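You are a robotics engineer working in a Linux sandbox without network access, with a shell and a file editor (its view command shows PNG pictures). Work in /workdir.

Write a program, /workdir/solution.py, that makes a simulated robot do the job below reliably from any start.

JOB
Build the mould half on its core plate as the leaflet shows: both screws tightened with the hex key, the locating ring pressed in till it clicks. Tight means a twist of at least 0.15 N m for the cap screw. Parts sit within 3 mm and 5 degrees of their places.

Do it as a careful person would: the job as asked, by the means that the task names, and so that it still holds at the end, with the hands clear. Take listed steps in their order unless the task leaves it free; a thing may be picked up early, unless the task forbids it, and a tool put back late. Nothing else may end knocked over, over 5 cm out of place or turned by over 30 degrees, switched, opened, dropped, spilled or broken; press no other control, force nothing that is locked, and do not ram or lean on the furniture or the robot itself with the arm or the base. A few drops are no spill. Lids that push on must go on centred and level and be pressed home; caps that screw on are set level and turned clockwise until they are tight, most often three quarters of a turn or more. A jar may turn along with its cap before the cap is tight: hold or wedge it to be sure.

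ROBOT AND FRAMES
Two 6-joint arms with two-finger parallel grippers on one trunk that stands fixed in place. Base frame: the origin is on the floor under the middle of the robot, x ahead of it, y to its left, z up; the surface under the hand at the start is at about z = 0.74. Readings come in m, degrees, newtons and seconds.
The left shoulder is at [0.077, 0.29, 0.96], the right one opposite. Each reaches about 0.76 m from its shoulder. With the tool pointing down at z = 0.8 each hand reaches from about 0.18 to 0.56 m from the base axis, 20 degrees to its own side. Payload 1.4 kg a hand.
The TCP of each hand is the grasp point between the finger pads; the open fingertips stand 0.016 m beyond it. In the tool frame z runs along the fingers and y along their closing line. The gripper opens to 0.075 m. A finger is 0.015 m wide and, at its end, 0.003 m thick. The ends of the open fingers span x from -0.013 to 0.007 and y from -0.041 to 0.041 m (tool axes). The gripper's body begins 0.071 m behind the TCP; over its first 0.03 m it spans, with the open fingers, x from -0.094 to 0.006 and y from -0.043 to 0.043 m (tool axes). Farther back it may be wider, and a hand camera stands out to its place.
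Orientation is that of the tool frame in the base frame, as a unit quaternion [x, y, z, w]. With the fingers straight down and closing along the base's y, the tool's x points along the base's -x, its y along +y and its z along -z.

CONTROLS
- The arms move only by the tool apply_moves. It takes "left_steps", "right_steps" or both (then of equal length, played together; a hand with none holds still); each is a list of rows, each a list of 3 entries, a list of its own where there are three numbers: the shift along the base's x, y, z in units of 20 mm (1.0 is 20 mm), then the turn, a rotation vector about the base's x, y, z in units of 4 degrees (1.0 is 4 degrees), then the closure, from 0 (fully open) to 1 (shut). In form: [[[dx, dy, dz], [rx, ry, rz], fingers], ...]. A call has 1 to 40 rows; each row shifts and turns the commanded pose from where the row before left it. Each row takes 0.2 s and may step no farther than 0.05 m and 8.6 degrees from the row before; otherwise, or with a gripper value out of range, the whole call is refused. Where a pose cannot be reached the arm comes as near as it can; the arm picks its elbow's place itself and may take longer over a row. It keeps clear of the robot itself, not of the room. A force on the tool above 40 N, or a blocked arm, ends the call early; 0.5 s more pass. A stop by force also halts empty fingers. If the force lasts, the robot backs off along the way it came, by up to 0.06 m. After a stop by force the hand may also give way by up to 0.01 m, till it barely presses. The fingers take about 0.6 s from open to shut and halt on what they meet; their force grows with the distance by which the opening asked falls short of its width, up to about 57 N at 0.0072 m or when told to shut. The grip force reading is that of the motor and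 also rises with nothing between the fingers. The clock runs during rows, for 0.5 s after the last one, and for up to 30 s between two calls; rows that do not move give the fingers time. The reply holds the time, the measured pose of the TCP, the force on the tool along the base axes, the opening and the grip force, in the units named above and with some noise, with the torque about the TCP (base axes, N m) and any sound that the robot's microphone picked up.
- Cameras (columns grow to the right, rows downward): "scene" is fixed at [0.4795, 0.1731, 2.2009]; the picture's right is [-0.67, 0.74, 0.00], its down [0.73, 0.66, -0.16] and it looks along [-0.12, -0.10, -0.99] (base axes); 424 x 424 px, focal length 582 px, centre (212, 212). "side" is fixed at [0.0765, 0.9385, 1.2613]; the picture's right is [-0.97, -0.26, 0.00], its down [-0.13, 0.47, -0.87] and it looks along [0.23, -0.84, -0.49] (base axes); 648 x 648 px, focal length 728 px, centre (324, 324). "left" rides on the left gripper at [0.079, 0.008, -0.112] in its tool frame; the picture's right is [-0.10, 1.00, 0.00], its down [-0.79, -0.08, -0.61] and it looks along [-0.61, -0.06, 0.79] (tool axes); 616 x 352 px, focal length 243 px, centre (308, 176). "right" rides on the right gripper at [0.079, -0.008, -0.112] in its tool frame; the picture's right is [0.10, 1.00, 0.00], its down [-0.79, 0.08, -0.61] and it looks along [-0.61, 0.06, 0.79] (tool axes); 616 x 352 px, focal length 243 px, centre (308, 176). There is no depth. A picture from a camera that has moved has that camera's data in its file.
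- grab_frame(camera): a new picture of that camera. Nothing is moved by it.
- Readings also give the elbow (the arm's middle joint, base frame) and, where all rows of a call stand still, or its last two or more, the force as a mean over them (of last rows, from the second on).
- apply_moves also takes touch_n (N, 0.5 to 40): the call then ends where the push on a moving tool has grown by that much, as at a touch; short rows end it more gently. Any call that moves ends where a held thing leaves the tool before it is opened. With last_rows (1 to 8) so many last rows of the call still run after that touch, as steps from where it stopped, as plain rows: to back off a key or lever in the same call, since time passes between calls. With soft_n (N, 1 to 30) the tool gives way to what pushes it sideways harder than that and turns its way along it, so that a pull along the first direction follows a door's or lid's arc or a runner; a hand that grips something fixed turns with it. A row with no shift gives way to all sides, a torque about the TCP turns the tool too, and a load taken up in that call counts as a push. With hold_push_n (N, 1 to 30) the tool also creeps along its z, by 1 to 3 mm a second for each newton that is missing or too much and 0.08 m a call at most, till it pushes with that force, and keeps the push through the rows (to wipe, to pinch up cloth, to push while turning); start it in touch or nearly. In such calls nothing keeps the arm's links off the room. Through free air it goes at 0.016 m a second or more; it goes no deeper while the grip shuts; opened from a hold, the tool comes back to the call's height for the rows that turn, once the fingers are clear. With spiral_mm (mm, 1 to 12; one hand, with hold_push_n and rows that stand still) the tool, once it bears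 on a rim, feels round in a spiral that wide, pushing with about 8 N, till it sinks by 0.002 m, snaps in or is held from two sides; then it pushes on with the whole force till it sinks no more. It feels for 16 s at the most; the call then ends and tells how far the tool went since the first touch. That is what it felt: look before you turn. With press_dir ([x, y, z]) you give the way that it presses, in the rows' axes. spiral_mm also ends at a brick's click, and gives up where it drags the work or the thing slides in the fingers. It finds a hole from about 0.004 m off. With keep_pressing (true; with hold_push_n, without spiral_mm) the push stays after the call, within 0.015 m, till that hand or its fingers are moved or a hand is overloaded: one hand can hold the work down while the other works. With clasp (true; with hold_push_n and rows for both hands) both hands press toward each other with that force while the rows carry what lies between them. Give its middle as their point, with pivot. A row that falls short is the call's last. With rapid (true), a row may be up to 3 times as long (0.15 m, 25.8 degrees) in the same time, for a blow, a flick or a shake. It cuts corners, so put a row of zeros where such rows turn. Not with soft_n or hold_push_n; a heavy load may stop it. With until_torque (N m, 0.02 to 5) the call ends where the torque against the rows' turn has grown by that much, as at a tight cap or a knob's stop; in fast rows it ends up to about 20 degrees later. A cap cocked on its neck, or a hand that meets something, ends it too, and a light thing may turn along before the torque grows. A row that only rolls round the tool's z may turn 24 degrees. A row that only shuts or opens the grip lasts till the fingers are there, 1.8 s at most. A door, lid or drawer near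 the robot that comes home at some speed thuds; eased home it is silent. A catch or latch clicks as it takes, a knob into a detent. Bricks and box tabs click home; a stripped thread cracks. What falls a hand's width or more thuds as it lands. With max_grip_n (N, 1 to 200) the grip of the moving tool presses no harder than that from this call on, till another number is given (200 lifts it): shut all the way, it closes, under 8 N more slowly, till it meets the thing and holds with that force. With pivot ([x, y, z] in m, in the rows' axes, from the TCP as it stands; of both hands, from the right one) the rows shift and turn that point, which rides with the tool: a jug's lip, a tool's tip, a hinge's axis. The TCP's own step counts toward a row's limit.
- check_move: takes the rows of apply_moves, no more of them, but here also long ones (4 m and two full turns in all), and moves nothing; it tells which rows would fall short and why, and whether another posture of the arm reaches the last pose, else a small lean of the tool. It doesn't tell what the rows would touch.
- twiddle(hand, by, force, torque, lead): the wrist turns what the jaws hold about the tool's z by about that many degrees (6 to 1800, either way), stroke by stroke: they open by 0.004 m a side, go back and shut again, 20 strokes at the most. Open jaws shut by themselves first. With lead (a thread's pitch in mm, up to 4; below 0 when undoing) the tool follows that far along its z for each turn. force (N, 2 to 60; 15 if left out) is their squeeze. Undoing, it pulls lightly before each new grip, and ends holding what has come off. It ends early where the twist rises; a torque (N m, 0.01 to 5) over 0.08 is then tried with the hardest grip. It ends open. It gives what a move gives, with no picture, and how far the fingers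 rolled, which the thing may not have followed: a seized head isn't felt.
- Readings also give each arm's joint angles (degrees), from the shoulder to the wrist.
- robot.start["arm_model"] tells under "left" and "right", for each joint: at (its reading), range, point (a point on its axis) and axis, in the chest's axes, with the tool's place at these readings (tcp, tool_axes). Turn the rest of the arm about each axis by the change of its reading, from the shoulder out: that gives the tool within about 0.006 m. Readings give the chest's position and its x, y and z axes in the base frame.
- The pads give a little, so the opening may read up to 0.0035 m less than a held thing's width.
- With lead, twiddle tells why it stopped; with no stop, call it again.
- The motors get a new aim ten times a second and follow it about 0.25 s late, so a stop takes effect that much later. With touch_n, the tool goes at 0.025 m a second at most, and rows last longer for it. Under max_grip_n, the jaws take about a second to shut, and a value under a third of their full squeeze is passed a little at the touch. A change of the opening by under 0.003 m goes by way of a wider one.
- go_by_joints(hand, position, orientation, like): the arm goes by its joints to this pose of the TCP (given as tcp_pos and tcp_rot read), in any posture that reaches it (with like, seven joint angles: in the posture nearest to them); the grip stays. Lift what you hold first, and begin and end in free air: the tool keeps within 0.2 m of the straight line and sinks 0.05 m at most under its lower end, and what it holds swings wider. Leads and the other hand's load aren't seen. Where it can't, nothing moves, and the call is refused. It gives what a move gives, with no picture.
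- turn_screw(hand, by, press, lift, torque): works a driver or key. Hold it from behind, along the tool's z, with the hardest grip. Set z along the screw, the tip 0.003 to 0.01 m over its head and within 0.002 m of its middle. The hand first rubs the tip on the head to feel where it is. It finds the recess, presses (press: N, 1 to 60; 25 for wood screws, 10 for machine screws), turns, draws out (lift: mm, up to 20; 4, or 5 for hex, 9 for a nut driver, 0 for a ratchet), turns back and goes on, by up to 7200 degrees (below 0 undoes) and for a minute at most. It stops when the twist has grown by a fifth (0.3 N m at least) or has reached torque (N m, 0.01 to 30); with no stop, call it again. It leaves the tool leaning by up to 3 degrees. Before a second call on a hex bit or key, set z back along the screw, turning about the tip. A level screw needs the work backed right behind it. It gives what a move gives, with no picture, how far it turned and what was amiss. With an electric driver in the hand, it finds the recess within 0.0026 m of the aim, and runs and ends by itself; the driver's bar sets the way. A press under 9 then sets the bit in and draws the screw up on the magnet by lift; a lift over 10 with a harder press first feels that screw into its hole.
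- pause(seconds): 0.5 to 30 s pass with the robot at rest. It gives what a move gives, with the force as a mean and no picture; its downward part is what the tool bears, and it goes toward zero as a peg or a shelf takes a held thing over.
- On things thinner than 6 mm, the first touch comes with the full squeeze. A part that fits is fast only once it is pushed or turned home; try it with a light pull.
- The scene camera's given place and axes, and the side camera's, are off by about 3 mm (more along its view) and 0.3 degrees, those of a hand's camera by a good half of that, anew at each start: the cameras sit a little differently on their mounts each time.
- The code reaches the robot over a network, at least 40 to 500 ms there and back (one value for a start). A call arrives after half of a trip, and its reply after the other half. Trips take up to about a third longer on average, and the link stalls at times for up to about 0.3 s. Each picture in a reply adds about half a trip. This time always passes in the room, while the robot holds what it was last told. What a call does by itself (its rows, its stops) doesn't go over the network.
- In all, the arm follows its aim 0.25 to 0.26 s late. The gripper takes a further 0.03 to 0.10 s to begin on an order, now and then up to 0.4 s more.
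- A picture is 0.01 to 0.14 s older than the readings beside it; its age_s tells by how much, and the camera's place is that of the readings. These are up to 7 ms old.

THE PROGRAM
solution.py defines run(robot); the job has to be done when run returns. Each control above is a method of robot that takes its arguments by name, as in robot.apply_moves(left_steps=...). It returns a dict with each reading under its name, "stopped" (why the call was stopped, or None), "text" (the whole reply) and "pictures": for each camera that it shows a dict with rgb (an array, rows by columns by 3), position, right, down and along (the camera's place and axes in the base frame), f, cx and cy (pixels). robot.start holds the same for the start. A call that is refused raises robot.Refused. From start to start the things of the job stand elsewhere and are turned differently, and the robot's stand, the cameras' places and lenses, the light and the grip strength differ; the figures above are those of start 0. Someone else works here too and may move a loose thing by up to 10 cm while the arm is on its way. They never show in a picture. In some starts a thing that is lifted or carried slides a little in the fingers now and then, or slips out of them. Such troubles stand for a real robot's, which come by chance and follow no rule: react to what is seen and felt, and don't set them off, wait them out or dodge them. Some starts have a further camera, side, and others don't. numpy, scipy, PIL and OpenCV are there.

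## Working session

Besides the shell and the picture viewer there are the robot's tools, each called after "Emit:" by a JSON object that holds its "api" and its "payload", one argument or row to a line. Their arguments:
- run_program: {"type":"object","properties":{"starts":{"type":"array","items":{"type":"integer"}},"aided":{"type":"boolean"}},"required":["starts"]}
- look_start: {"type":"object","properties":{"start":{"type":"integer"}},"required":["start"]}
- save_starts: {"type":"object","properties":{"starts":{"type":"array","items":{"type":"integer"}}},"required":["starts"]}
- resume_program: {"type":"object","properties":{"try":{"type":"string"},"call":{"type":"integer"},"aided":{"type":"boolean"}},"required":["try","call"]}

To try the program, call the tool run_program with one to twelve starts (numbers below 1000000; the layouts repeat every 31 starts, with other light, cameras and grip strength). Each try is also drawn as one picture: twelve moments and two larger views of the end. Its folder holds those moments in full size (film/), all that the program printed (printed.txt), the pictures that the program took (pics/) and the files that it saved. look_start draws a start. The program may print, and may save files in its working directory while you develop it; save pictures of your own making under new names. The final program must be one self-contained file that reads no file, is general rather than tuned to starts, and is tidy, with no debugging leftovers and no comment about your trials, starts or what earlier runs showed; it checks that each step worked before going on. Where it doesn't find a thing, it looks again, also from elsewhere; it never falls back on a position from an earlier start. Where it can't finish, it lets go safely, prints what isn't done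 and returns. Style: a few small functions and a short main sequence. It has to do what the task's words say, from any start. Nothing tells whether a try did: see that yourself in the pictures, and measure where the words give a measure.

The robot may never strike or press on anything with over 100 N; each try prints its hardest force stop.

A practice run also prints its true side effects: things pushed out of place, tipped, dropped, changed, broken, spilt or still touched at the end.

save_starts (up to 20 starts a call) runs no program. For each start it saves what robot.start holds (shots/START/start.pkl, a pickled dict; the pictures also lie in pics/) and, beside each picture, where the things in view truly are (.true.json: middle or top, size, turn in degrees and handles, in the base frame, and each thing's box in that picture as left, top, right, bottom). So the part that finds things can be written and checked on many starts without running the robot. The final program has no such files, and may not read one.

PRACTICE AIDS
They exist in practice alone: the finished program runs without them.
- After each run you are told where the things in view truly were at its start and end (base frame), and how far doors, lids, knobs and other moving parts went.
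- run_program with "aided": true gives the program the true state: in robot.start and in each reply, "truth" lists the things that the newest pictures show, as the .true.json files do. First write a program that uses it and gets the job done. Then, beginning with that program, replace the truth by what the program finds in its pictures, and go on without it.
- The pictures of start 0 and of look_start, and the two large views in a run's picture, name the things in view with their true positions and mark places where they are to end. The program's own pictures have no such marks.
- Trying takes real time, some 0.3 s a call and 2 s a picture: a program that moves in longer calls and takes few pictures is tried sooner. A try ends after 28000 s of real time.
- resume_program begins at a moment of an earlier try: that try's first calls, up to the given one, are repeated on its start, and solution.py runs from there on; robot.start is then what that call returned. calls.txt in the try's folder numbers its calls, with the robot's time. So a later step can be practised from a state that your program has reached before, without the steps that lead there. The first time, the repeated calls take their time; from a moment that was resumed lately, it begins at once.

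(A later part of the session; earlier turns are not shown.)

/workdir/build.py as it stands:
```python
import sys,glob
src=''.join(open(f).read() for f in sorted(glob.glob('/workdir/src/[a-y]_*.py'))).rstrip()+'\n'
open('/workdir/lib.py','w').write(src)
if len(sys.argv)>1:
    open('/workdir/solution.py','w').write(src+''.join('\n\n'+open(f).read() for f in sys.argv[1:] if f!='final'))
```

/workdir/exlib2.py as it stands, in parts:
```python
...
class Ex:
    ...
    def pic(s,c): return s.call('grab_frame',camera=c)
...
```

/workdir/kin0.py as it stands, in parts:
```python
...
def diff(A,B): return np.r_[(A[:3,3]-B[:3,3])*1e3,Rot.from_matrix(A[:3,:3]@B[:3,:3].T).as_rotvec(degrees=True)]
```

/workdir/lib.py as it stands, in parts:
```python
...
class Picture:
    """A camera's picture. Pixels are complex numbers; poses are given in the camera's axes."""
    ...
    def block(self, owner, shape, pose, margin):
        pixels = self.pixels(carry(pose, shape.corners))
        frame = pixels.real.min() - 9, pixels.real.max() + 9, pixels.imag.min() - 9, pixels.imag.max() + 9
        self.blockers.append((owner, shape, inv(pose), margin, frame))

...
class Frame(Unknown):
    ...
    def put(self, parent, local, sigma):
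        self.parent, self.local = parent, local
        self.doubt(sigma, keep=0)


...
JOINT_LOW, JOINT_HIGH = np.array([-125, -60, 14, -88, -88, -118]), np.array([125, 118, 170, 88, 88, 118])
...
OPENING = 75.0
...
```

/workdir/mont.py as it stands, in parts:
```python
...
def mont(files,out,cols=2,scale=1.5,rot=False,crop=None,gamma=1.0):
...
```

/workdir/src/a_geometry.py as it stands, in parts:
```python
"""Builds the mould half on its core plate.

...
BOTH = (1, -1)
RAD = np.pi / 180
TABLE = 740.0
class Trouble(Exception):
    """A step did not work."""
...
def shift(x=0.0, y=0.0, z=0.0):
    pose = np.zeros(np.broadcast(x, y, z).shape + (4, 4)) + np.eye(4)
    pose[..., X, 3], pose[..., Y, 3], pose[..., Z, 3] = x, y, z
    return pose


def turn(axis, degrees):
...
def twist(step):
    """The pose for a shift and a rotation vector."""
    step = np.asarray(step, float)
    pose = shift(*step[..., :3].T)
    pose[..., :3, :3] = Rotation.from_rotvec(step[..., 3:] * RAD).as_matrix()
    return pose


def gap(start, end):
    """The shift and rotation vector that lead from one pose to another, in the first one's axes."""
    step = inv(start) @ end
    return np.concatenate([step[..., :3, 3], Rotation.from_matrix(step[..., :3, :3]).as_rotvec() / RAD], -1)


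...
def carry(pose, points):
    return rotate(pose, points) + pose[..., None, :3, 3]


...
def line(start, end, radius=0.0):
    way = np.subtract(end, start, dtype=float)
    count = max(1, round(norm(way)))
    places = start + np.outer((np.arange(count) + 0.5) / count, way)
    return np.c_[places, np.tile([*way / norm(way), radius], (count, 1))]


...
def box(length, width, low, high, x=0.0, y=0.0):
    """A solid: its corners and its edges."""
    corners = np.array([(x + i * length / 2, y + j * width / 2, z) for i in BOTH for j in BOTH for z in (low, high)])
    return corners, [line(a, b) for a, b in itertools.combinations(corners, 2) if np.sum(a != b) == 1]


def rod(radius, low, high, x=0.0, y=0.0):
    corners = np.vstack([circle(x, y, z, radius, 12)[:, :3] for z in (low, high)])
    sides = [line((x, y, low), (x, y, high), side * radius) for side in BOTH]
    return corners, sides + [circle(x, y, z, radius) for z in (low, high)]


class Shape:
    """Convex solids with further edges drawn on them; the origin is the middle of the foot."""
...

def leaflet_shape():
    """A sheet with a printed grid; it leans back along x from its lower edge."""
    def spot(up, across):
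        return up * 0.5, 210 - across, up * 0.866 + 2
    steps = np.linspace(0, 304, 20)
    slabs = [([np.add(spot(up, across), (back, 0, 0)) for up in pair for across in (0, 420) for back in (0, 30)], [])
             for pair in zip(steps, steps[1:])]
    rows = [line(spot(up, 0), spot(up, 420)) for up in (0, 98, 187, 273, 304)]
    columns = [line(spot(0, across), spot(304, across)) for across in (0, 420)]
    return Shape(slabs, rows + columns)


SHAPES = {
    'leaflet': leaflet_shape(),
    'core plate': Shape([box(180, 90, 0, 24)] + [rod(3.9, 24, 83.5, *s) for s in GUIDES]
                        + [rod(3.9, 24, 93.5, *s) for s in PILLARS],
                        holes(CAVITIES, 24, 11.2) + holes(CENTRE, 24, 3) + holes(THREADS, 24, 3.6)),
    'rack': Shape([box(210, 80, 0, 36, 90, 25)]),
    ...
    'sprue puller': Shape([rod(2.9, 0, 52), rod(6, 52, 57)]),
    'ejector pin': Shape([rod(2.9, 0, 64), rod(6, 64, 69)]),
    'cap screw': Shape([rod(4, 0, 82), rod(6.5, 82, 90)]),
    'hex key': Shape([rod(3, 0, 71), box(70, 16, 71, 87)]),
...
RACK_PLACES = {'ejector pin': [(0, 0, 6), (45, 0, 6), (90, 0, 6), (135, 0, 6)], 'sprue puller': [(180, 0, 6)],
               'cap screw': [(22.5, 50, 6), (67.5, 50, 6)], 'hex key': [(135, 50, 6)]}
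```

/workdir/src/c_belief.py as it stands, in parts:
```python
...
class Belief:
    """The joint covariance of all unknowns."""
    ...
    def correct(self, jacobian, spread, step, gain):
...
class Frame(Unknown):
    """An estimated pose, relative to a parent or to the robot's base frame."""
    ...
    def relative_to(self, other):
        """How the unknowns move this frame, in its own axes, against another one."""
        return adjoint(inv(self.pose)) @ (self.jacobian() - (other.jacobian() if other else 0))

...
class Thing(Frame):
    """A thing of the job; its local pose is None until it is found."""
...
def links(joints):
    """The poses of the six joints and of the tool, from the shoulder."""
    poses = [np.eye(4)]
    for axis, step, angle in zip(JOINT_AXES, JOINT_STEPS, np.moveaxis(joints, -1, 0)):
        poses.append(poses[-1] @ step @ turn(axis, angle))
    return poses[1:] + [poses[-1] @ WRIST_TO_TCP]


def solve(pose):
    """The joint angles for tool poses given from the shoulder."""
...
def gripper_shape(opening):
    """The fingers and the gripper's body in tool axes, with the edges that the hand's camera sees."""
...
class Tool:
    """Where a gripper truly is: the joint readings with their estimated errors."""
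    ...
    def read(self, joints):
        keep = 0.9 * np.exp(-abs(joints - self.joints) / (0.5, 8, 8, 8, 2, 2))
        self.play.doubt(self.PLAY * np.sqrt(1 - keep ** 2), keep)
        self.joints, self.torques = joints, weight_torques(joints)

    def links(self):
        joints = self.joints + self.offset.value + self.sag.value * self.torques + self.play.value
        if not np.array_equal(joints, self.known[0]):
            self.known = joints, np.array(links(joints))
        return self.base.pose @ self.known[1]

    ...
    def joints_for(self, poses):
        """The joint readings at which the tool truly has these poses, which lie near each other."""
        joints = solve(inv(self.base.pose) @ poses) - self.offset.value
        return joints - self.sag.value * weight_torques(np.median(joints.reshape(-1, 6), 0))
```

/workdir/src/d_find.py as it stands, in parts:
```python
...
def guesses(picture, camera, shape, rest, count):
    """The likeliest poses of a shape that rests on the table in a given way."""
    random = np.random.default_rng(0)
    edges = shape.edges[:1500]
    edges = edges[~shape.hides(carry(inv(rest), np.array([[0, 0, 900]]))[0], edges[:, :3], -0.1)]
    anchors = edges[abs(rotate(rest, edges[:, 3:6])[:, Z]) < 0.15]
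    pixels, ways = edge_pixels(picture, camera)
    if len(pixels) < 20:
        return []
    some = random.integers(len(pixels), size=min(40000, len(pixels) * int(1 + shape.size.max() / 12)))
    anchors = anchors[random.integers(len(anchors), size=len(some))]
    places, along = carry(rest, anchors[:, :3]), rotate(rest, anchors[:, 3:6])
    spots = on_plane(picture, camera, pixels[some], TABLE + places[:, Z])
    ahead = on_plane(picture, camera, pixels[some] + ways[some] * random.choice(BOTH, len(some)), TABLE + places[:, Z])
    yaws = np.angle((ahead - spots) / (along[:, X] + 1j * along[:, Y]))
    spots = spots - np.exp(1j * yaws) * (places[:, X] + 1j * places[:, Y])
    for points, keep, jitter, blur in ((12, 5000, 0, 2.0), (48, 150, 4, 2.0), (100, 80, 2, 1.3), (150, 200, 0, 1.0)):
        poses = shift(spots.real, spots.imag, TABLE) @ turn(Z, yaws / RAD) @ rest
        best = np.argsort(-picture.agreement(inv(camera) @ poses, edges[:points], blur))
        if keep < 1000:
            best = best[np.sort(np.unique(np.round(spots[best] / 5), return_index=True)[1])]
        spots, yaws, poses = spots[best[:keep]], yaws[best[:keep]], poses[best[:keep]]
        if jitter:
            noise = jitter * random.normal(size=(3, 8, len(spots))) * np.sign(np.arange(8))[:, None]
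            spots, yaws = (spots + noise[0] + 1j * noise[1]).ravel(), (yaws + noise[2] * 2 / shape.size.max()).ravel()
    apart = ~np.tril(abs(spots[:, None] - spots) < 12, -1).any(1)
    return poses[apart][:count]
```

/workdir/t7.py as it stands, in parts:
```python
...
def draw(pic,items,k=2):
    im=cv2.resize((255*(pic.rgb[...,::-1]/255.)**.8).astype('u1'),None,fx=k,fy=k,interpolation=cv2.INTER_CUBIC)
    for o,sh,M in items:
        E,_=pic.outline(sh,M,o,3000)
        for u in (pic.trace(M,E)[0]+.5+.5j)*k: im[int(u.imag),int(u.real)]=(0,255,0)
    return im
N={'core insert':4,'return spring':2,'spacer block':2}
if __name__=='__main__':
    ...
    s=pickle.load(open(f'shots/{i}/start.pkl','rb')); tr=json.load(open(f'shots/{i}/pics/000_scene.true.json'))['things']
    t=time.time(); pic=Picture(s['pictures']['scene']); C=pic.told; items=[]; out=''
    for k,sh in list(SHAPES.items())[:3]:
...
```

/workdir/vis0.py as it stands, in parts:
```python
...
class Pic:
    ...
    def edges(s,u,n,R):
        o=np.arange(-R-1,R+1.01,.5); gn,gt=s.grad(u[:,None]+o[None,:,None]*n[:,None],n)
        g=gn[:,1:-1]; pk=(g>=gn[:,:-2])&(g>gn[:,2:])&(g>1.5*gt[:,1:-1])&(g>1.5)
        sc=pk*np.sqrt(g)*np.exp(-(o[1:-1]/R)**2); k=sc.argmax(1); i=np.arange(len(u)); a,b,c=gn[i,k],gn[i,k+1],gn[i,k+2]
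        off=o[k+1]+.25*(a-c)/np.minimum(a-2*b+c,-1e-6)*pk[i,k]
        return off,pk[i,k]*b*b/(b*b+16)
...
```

View /workdir/v/a.png

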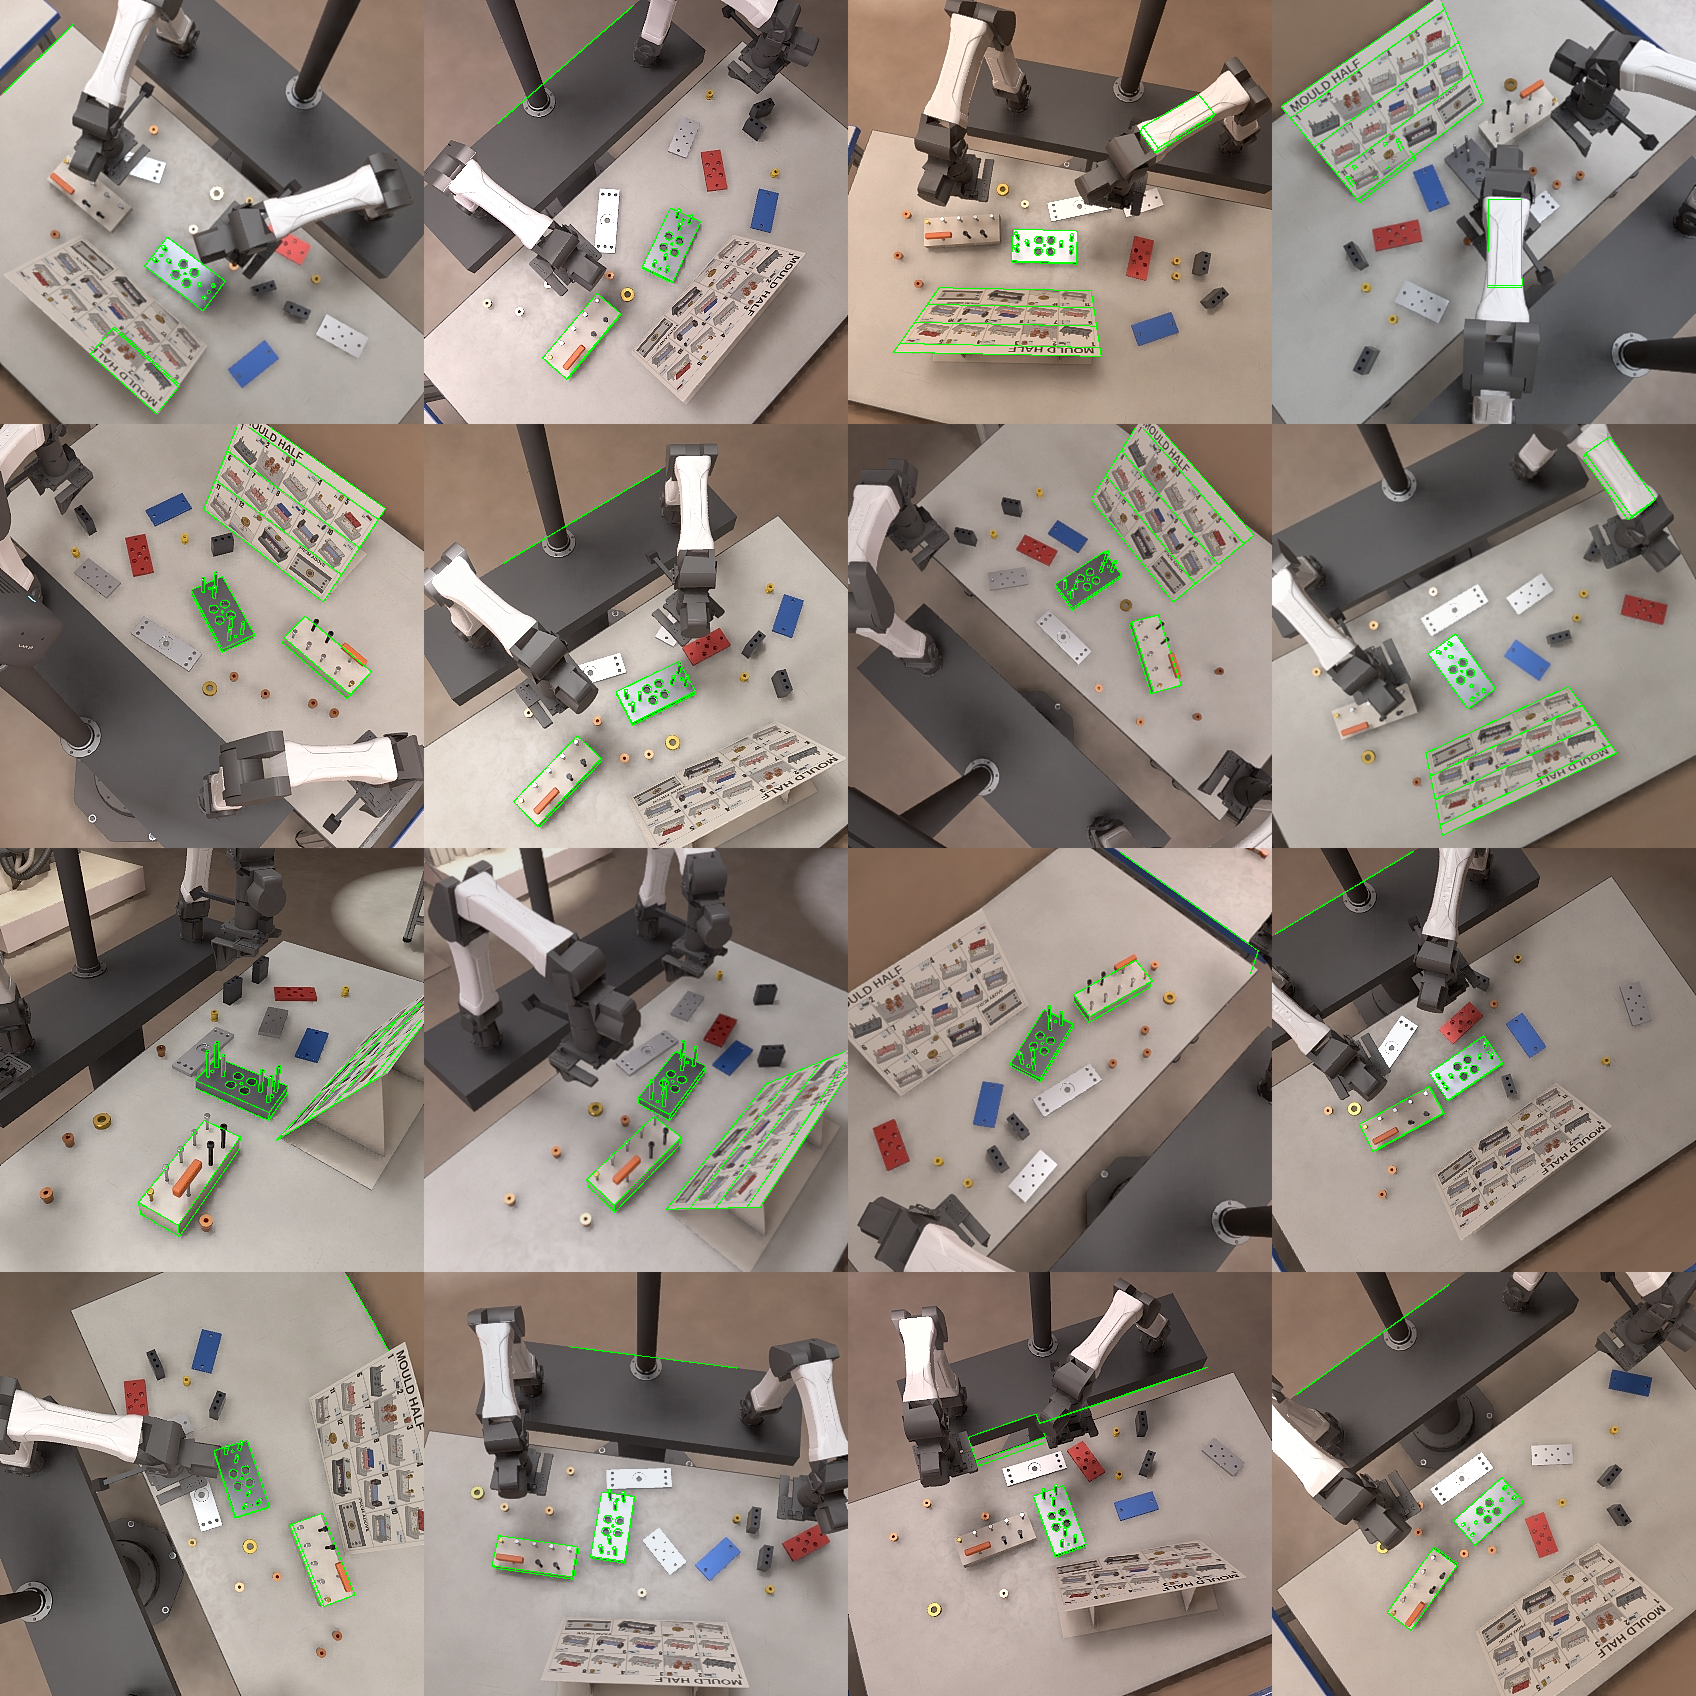

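```bash
cd /workdir && python - <<'E'
import re
s=open('src/a_geometry.py').read()
a=s.index('def leaflet_shape'); 
s=s[:a]+'''def leaflet_shape():
    """A sheet with a printed grid; it leans back along x from its lower edge."""
    def spot(up, across, back=0):
        return up * 0.5 + back, 210 - across, up * 0.866 + 2
    steps = np.linspace(0, 304, 12)
    strips = [([spot(up, across, back) for up in pair for across in (0, 420) for back in (0, 0.1)], [])
              for pair in zip(steps, steps[1:])]
    rows = [line(spot(up, 0), spot(up, 420)) for up in (0, 98, 187, 273, 304)]
    sides = [line(spot(0, across), spot(304, across)) for across in (0, 420)]
    columns = [line(spot(98, across), spot(273, across)) for across in (88, 168, 249, 330)]
    return Shape(strips, rows + 2 * sides + columns)


'''+s[s.index('SHAPES = {'):].rstrip()+'''


def filled_rack():
    """The rack as it looks with everything in it."""
    items = [(SHAPES['rack'], (0, 0, 0))] + [(SHAPES[k], p) for k, places in RACK_PLACES.items() for p in places]
    return Shape([(corners + place, []) for shape, place in items for corners in shape.solids],
                 [shape.edges + (*place, 0, 0, 0, 0) for shape, place in items])


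'''
open('src/a_geometry.py','w').write(s)
s=open('src/d_find.py').read()
s=s.replace('''    for points, keep, jitter''','''    sensible = (abs(spots) > 150) & (abs(spots) < 1000) & (abs(np.angle(spots)) < 1.9)
    if shape is SHAPES['leaflet']:
        sensible &= (np.cos(yaws - np.angle(spots)) > 0.7) & (abs(spots) > 400)
    spots, yaws = spots[sensible], yaws[sensible]
    if not len(spots):
        return []
    for points, keep, jitter''')
open('src/d_find.py','w').write(s)
E
cat > src/e_terrain.py <<'E'
# ---------------------------------------------------------------- keeping clear

BEAM = Shape([box(280, 960, 840, 892)] + [rod(55, 892, 1010, 60, 300 * side) for side in BOTH]
             + [rod(30, 892, 1900, -80)])
LINK_SHAPES = {1: Shape([box(75, 100, -40, 305)]), 2: Shape([box(80, 85, -40, 285, -55)]),
               3: Shape([box(100, 85, -35, 110)]), 5: Shape([rod(32, -35, 70)])}


def camera_shape(side):
    return Shape([box(36, 30, -138, -104, 86, 8 * side), box(110, 20, -138, -122, 30, 5 * side)])


def skin(shape, pitch):
    """Points spread over the faces of a shape."""
    points = []
    for corners in shape.solids:
        for a, b, c in corners[ConvexHull(corners).simplices]:
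            count = int(max(norm(b - a), norm(c - a)) / pitch * 1.5) + 1
            i, j = np.triu_indices(count + 1)
            points.append(a + np.outer(i / count, b - a) + np.outer(1 - j / count, c - a))
    points = np.vstack([shape.corners] + points)
    return points[np.unique(np.round(points / pitch), axis=0, return_index=True)[1]]


@functools.lru_cache(maxsize=None)
def hand_points(opening, side):
    """Points on the hand, its wrist and its camera, in tool axes."""
    gripper = gripper_shape(opening)
    fine, coarse = skin(gripper, 4), skin(gripper, 10)
    wrist = Shape([rod(33, -135, -100, -44.3), rod(52, -215, -135, -44.3)])
    return np.vstack([gripper.corners, fine[fine[:, Z] > -5], coarse[(coarse[:, Z] <= -5) & (coarse[:, Z] > -100)],
                      skin(camera_shape(side), 14), skin(wrist, 28)]).astype('f4')


class Terrain:
    """Height maps of all that stands around, grown by several margins."""
    MARGINS, PRICES = (1, 3, 7, 16), (1000, 6, 2, 0.5)
    CORNER, SIZE = np.array([-300, -1000]), (2000, 1300)

    def __init__(self, items):
        self.maps = np.full((len(self.MARGINS), *self.SIZE), TABLE, 'i2')
        solids = [carry(pose, corners) for shape, pose in items for corners in shape.solids]
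        for corners in sorted(solids, key=lambda c: c[:, Z].max()):
            hull = cv2.convexHull(np.round(corners[:, :2] - self.CORNER).astype('i4'))
            for heights, margin in zip(self.maps, self.MARGINS):
                cv2.fillConvexPoly(heights, hull, int(corners[:, Z].max()))
                cv2.polylines(heights, [hull], True, int(corners[:, Z].max()), 2 * margin - 1)

    def cost(self, poses, points):
        """The price of nearness for each tool pose; the fingertips need no margin below them."""
        world = carry(poses.astype('f4'), points.astype('f4'))
        columns = np.clip((world[..., X] + 0.5 - self.CORNER[X]).astype('i4'), 0, self.SIZE[1] - 1)
        cells = columns + self.SIZE[1] * np.clip((world[..., Y] + 0.5 - self.CORNER[Y]).astype('i4'), 0, self.SIZE[0] - 1)
        share = np.clip((norm(points[:, ::2] - (0, 12), axis=1) - 15) / 50, 0, 1).astype('f4')
        total, near = np.zeros(len(poses)), np.arange(len(poses))
        for heights, margin, price in list(zip(self.maps, self.MARGINS, self.PRICES))[::-1]:
            near = near[(heights.take(cells[near]) + (margin + 3) * share - 2 > world[near, :, Z]).any(1)]
            total[near] += price
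        return total


def strain(joints):
    """The price of being near the joints' limits."""
    room = np.minimum(joints - JOINT_LOW, JOINT_HIGH - joints) - (0, 0, 20, 2, 2, 2)
    return np.where(room < 0, 1000, 4 * np.exp(-abs(room) / 6)).sum(-1)


def glide(corners, pace):
    """Joint angles row by row through given ones, easing in and out; pace is the longest step."""
    fine = np.vstack([np.linspace(a, b, 20) for a, b in zip(corners, corners[1:])])
    poses = links(fine)[-1]
    steps = gap(poses[:-1], poses[1:])
    clock = np.r_[0, np.cumsum(np.maximum(norm(steps[:, :3], axis=1) / pace, norm(steps[:, 3:], axis=1) / 7.5))]
    speed = np.minimum(1, 0.4 * np.arange(1, int(clock[-1] + 2.6) + 1))
    times = np.cumsum(np.minimum(speed, speed[::-1]))
    return np.transpose([np.interp(times / times[-1] * clock[-1], clock, column) for column in fine.T])


E
cat > src/f_arm.py <<'E'
# ---------------------------------------------------------------- moving an arm

class Arm:
    """One arm. Poses are true poses of the tool; joint angles are as the motors read them."""
    STIFFNESS = np.array([80, 80, 80, 20, 20, 20]) * RAD

    def __init__(self, world, name, side):
        self.world, self.name, self.side = world, name, side
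        self.tool = Tool(world.belief, side)
        self.mount = shift(79.1, 8 * side, -112.4) @ turn(Z, 90 + 5.6 * side) @ turn(X, -37.73)
        self.camera = Frame(world.belief, (2, 2, 2.5, 0.2, 0.2, 0.2), self.mount, self.tool)
        self.parking = solve(turn(Z, 75 * side) @ shift(270, 0, 50) @ turn(Y, 170))
        self.held, self.closure = None, 0.0
        self.note(world.robot.start)
        self.aim = self.tool.joints

    def note(self, reply):
        pose = shift(*np.multiply(reply[self.name + '_tcp_pos'], 1000))
        pose[:3, :3] = Rotation.from_quat(reply[self.name + '_tcp_rot']).as_matrix()
        self.tool.read(solve(inv(self.tool.shoulder) @ pose))
        self.opening, self.reply = 1000 * reply[self.name + '_gripper_width'], reply

    def bodies(self):
        """The shapes of the arm with their poses."""
        poses = self.tool.links()
        return [(gripper_shape(round(self.opening)), poses[-1])] + [(s, poses[i]) for i, s in LINK_SHAPES.items()]

    def follow(self, path, **options):
        """Runs through joint angles, a row for each."""
        for first in range(0, len(path), 40):
            joints = np.vstack([self.aim, path[first:first + 40]])
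            poses = links(joints)[-1]
            shifts = np.diff(poses[:, :3, 3], axis=0) / 20
            turns = Rotation.from_matrix((poses[1:] @ inv(poses[:-1]))[:, :3, :3]).as_rotvec() / RAD / 4
            rows = [[a, b, self.closure] for a, b in zip(shifts.tolist(), turns.tolist())]
            self.note(self.world.robot.apply_moves(**{self.name + '_steps': rows}, **options))
            self.aim = self.tool.joints if self.reply['stopped'] else joints[-1]
            if self.reply['stopped']:
                raise Trouble(f"the {self.name} arm was stopped: {self.reply['stopped']}")

    def settle(self, path, swing=0.7):
        """Follows a path in free air and rocks the joints at its end, so that friction leaves them on their aim."""
        rocking = np.outer(swing * np.array([1, -0.85, 0.7, -0.55, 0.4, -0.25, 0, 0]), (1, 1, -1, 1.5, 1.5, 1.5))
        self.follow(np.vstack([path, path[-1] + rocking]))
        miss = self.tool.joints - self.aim
        self.aim = self.aim + miss * np.clip(abs(miss) / 0.5, 0.3, 1)

    def grip(self, opening, **options):
        self.closure = float(np.clip(1 - opening / OPENING, 0, 1))
        self.follow([self.aim] * 3, **options)

    def price(self, poses, terrain, opening=OPENING):
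        """How bad each pose is for this arm; 1000 or more where it cannot be taken."""
        total = strain(solve(inv(self.tool.base.pose) @ poses) - self.tool.offset.value)
        fine = total < 1000
        total[fine] += terrain.cost(poses[fine], hand_points(round(opening), self.side))
        return total

    def route(self, goal):
        """A clear path to given joint angles."""
        terrain, points = self.world.terrain(self), hand_points(round(OPENING * (1 - self.closure)), self.side)
        if self.held:
            load = carry(self.held.local, self.held.shape.edges[:150, :3])
            points = np.vstack([hand_points(round(self.opening), self.side), load])
        ends, options = links(np.array([self.aim, goal]))[-1], []
        for rise, shrink in ((0, 1), (30, 1), (60, 1), (100, 1), (140, 1), (60, 0.85), (120, 0.85), (170, 0.7), (200, 1)):
            vias = shift(z=rise) @ ends
            vias[:, :2, 3] *= shrink
            vias = np.clip(solve(vias), JOINT_LOW + (3, 3, 20, 3, 3, 3), JOINT_HIGH - 3)
            corners = [self.aim, *vias, goal] if rise else [self.aim, goal]
            poses = shift(z=-6) @ self.tool.base.pose @ links(glide(corners, 10) + self.tool.offset.value)[-1]
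            options.append((terrain.cost(poses, points).sum() + 0.01 * rise, corners))
            if options[-1][0] < 3:
                break
        price, corners = min(options, key=lambda option: option[0])
        if price >= 4000:
            raise Trouble(f'the {self.name} arm finds no clear way')
        return glide(corners, 30 if self.held else 42)

    def travel(self, pose, settle=False):
        """Goes to a pose through free air, with the other arm out of the way."""
        for other in self.world.arms:
            if other is not self:
                other.park()
        path = self.route(self.tool.joints_for(pose))
        if settle:
            self.settle(path)
        else:
            self.follow(np.vstack([path, path[-1]]))

    def park(self):
        if abs(self.aim - self.parking).max() > 3:
            self.follow(self.route(self.parking))


E
cat > src/g_world.py <<'E'
# ---------------------------------------------------------------- the world as seen

COUNTS = {'core insert': 4, 'return spring': 2, 'spacer block': 2, 'ejector pin': 4, 'cap screw': 2}
ON_TABLE = (5, 5, 0.1, 0.05, 0.05, 4)


class World:
    """The arms and the things, kept up to date from pictures."""

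    def __init__(self, robot):
        self.robot, self.belief = robot, Belief()
        self.arms = [Arm(self, 'left', 1), Arm(self, 'right', -1)]
        self.overhead = Frame(self.belief, (3, 3, 5, 0.3, 0.3, 0.3), Picture(robot.start['pictures']['scene']).told)
        self.things = [Thing(self.belief, kind) for kind in SHAPES for _ in range(COUNTS.get(kind, 1))]
        self.leaflet, self.core, self.rack = self.things[:3]

    def known(self):
        return [thing for thing in self.things if thing.local is not None]

    def missing(self):
        return [thing for thing in self.things if thing.local is None]

    def terrain(self, arm, without=None):
        items = [(t.shape, t.pose) for t in self.known() if t is not without and t is not arm.held]
        return Terrain(items + [(BEAM, np.eye(4))])

    def look(self, arm=None, discover=False):
        """Takes a picture with an arm's camera or the scene's, and learns from it."""
        name, camera = (arm.name, arm.camera) if arm else ('scene', self.overhead)
        picture = Picture(self.robot.grab_frame(camera=name)['pictures'][name])
        if arm:
            arm.tool.read(solve(inv(arm.tool.shoulder) @ picture.told @ inv(arm.mount)))
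        self.note_blockers(picture, camera)
        back = inv(camera.pose)
        sizes = {t: picture.focal / norm((back @ t.pose)[:3, 3]) for t in self.known() if t is not self.leaflet}
        for thing in sorted(sizes, key=lambda t: -sizes[t] * len(t.shape.edges)):
            thing.match = self.track(picture, camera, thing) if sizes[thing] > 0.5 or not arm else None
            if norm(gap(inv(back), camera.pose)) > 3:
                back = inv(camera.pose)
                self.note_blockers(picture, camera)
        if discover:
            self.discover(picture, camera)
        return picture

    def note_blockers(self, picture, camera):
        picture.blockers, back = [], inv(camera.pose)
        for arm in self.arms:
            own = camera is arm.camera
            for shape, pose in arm.bodies()[:1] if own else arm.bodies():
                picture.block(arm, shape, back @ pose, 1.2 if own else 15)
        picture.block(self, BEAM, back, 8)
        for thing in self.known():
            picture.block(thing, thing.shape, back @ thing.pose, 8 if thing is self.leaflet else -0.4)

    def track(self, picture, camera, thing):
        """Fits a thing where it is expected, and believes the fit if it is a good one."""
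        pose, jacobian = inv(camera.pose) @ thing.pose, thing.relative_to(camera)
        ray = np.r_[inv(pose)[:3, 3], 0, 0, 0]
        blur = np.outer(ray, ray) * (0.25 * norm(ray) / picture.focal / thing.shape.size.max()) ** 2
        spread = jacobian @ self.belief.cov @ jacobian.T + blur + np.diag([norm(ray) / 2000] * 3 + [0.05] * 3) ** 2
        match = picture.match(thing.shape, pose, spread, thing)
        if match and match.support > 0.35 and match.surprise < 50:
            self.belief.correct(jacobian, spread, match.step, match.gain)
        return match

    def discover(self, picture, camera):
        """Looks for the things that are missing."""
        for kind in dict.fromkeys(t.kind for t in self.missing()):
            if kind in RACK_PLACES:
                continue
            shape, found = filled_rack() if kind == 'rack' else SHAPES[kind], []
            for pose in guesses(picture, camera.pose, shape, np.eye(4), 4 + 2 * COUNTS.get(kind, 0)):
                match = picture.match(shape, inv(camera.pose) @ pose, np.diag([4, 4, 1, 0.4, 0.4, 2]) ** 2)
                if match and match.share > 0.4:
                    found.append((match.support * match.share ** 0.3, pose @ twist(match.step * (1, 1, 0, 0, 0, 1))))
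            for score, pose in sorted(found, key=lambda item: -item[0]):
                spare = [t for t in self.missing() if t.kind == kind]
                if spare and self.credible(picture, camera, kind, pose, score):
                    self.adopt(spare[0], pose)
                    self.track(picture, camera, spare[0]) if kind != 'leaflet' else None
                    self.note_blockers(picture, camera)

    def credible(self, picture, camera, kind, pose, score):
        return score > 0.45 and kind in ('leaflet', 'core plate', 'rack')

    def adopt(self, thing, pose):
        thing.put(None, pose, ON_TABLE)
        if thing is self.rack:
            for kind, places in RACK_PLACES.items():
                for item, place in zip([t for t in self.things if t.kind == kind], places):
                    item.put(thing, shift(*place), (0.3, 0.3, 0.2, 0.8, 0.8, 3))


def viewpoints(arm, spot, distances=(200, 250, 310)):
    """Poses, with their prices, from which an arm's camera has a free view of a spot."""
    heading = np.angle(complex(*(spot - arm.tool.shoulder[:3, 3])[:2])) / RAD
    yaw, tilt, bearing, distance = (a.ravel() for a in np.meshgrid(range(-90, 91, 30), (0, 15, 30, 45), (12, 22), distances))
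    ahead = shift(distance * np.sin(bearing * RAD) - 79, 0, 112 - distance * np.cos(bearing * RAD))
    poses = shift(*spot) @ turn(Z, heading + yaw) @ turn(Y, 180 - tilt) @ ahead
    prices = arm.price(shift(z=-25) @ poses, arm.world.terrain(arm)) + strain(arm.tool.joints_for(poses))
    good = (prices < 5) & (poses[:, Z, 3] > TABLE + 140)
    return poses[good], prices[good]


def calibrate(arm, spot, count=6):
    """Looks at a spot from poses as different as can be, which shows the arm's errors."""
    poses, prices = viewpoints(arm, spot, (200, 250, 310, 380))
    if not len(poses):
        return
    joints = arm.tool.joints_for(poses)
    novelty = 1e4 - abs(joints[:, 5]) - 10 * prices - 0.2 * abs(poses[:, Z, 3] - TABLE - 180)
    for turn_number in range(min(count, len(poses))):
        best = novelty.argmax()
        arm.travel(poses[best], settle=not turn_number)
        arm.world.look(arm, discover=turn_number > 0)
        novelty = np.minimum(novelty, norm((joints - joints[best]) * (1, 1, 1, 1, 1, 0.5), axis=1))


def survey(arm, rings=((400, 12), (260, 0))):
    """Sweeps an arm's camera over its side of the table."""
    for way, (radius, tilt) in zip(itertools.cycle(BOTH), rings):
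        for swing in (-40, -5, 30, 65)[::way]:
            pose = arm.tool.shoulder @ turn(Z, swing * arm.side) @ shift(radius, 0, -15) @ turn(Y, 180 - tilt)
            if arm.world.missing() and arm.price(pose[None], arm.world.terrain(arm))[0] < 2.4:
                arm.travel(pose)
                arm.world.look(arm, discover=True)


E
cat > dev.py <<'E'
import pickle, sys, time, traceback, os
np.set_printoptions(precision=2, suppress=True, linewidth=200)
cv2.setNumThreads(1)
class Rec:
    """dev: records all calls"""
    def __init__(s, robot):
        s.r = robot; s.start = robot.start; s.Refused = robot.Refused; s.f = open('rec.pkl', 'wb'); s.n = 0; s.truth = robot.start.get('truth')
        pickle.dump(('start', {}, robot.start), s.f)
    def __getattr__(s, name):
        def call(**kw):
            out = getattr(s.r, name)(**kw); s.n += 1
            pickle.dump((name, kw, out), s.f); s.f.flush()
            if out.get('truth'): s.truth = out['truth']
            if os.path.exists('/workdir/STOP') or os.path.exists('STOP'): raise KeyboardInterrupt
            return out
        return call
def devrun(main):
    def run(robot):
        keep = sys.stdout; sys.stdout = open('out.txt', 'w', buffering=1); t = time.time(); r = Rec(robot)
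        try: main(r)
        except BaseException: traceback.print_exc(file=sys.stdout)
        print('END calls', r.n, 'real %.0f cpu %.0f' % (time.time() - t, time.process_time()))
        sys.stdout = keep
    return run
E
cat > x_survey.py <<'E'
@devrun
def run(robot):
    w=World(robot)
    for a in w.arms: a.park()
    w.look(discover=True)
    print([t.kind for t in w.known()][:3])
    for a in w.arms:
        calibrate(a,w.core.pose[:3,3]+(0,0,20))
        print(a.tool.offset.value,w.core.match and w.core.match[2:])
        survey(a)
E
python build.py dev.py x_survey.py; df -h /workdir | tail -1; cat > t8.py <<'E'
from t7 import *
class Fake:
    def __init__(s,i): s.start=pickle.load(open(f'shots/{i}/start.pkl','rb'))
    def grab_frame(s,camera): return s.start
    def apply_moves(s,**k): return s.start
if __name__=='__main__':
  ims=[]
  for i in range(31):
    w=World(Fake(i)); pic=w.look(discover=True); C=inv(w.overhead.pose); pic.blockers=[]
    print(i,[t.kind for t in w.known()][:3],end=' ')
    ims.append(draw(pic,[(t,t.shape,C@t.pose) for t in w.known()]+[(0,BEAM,C)]+[(0,s,C@p) for a in w.arms for s,p in a.bodies()],1))
    if w.core.local is not None:
        t=time.time(); print([len(viewpoints(a,w.core.pose[:3,3]+(0,0,20),(200, 250, 310, 380))[0]) for a in w.arms],len(w.arms[0].route(w.arms[0].parking)),'%.2f'%(time.time()-t),end='')
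    print()
  mont(ims[15:],'v/a.png',4,1)
E
python t8.py
```

```text
/dev/vda        252G  1.9G   80G   3% /
0 ['leaflet', 'core plate', 'rack'] [64, 34] 15 0.08
1 ['leaflet', 'core plate', 'rack'] [50, 54] 12 0.02
2 ['leaflet', 'core plate', 'rack'] [28, 86] 19 0.02
3 ['leaflet'] 
4 ['leaflet', 'core plate', 'rack'] [71, 62] 12 0.02
5 ['leaflet', 'core plate', 'rack'] [62, 74] 16 0.02
6 ['leaflet', 'core plate'] [56, 14] 12 0.02
7 ['leaflet', 'core plate', 'rack'] [41, 78] 12 0.02
8 ['leaflet', 'rack', 'sprue puller'] 
9 ['leaflet', 'core plate', 'rack'] [50, 64] 16 0.03
10 ['leaflet', 'core plate'] [24, 34] 12 0.02
11 ['leaflet', 'core plate', 'rack'] [50, 50] 17 0.03
12 ['leaflet', 'core plate', 'rack'] [55, 27] 16 0.02
13 ['leaflet', 'core plate', 'rack'] [64, 77] 12 0.02
14 ['leaflet', 'core plate', 'rack'] [25, 84] 21 0.03
15 ['leaflet', 'core plate', 'rack'] [34, 73] 12 0.03
16 ['leaflet', 'core plate', 'rack'] [9, 88] 20 0.02
17 ['leaflet', 'core plate', 'rack'] [73, 49] 15 0.03
18 ['leaflet', 'core plate', 'rack'] [47, 22] 15 0.02
19 ['leaflet', 'core plate', 'rack'] [52, 64] 16 0.02
20 ['leaflet', 'core plate'] [25, 36] 17 0.02
21 ['leaflet', 'core plate', 'rack'] [34, 57] 17 0.03
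22 ['leaflet', 'core plate', 'rack'] [34, 93] 12 0.02
23 ['leaflet', 'core plate', 'rack'] [36, 22] 15 0.02
24 ['leaflet', 'core plate', 'rack'] [29, 45] 16 0.02
25 ['leaflet', 'core plate', 'rack'] [56, 89] 19 0.02
26 ['leaflet', 'core plate'] [43, 41] 12 0.02
27 ['leaflet', 'core plate', 'rack'] [32, 79] 19 0.03
28 ['leaflet', 'core plate'] [64, 41] 13 0.02
29 ['leaflet'] 
30 ['leaflet', 'core plate', 'rack'] [34, 76] 19 0.02
```

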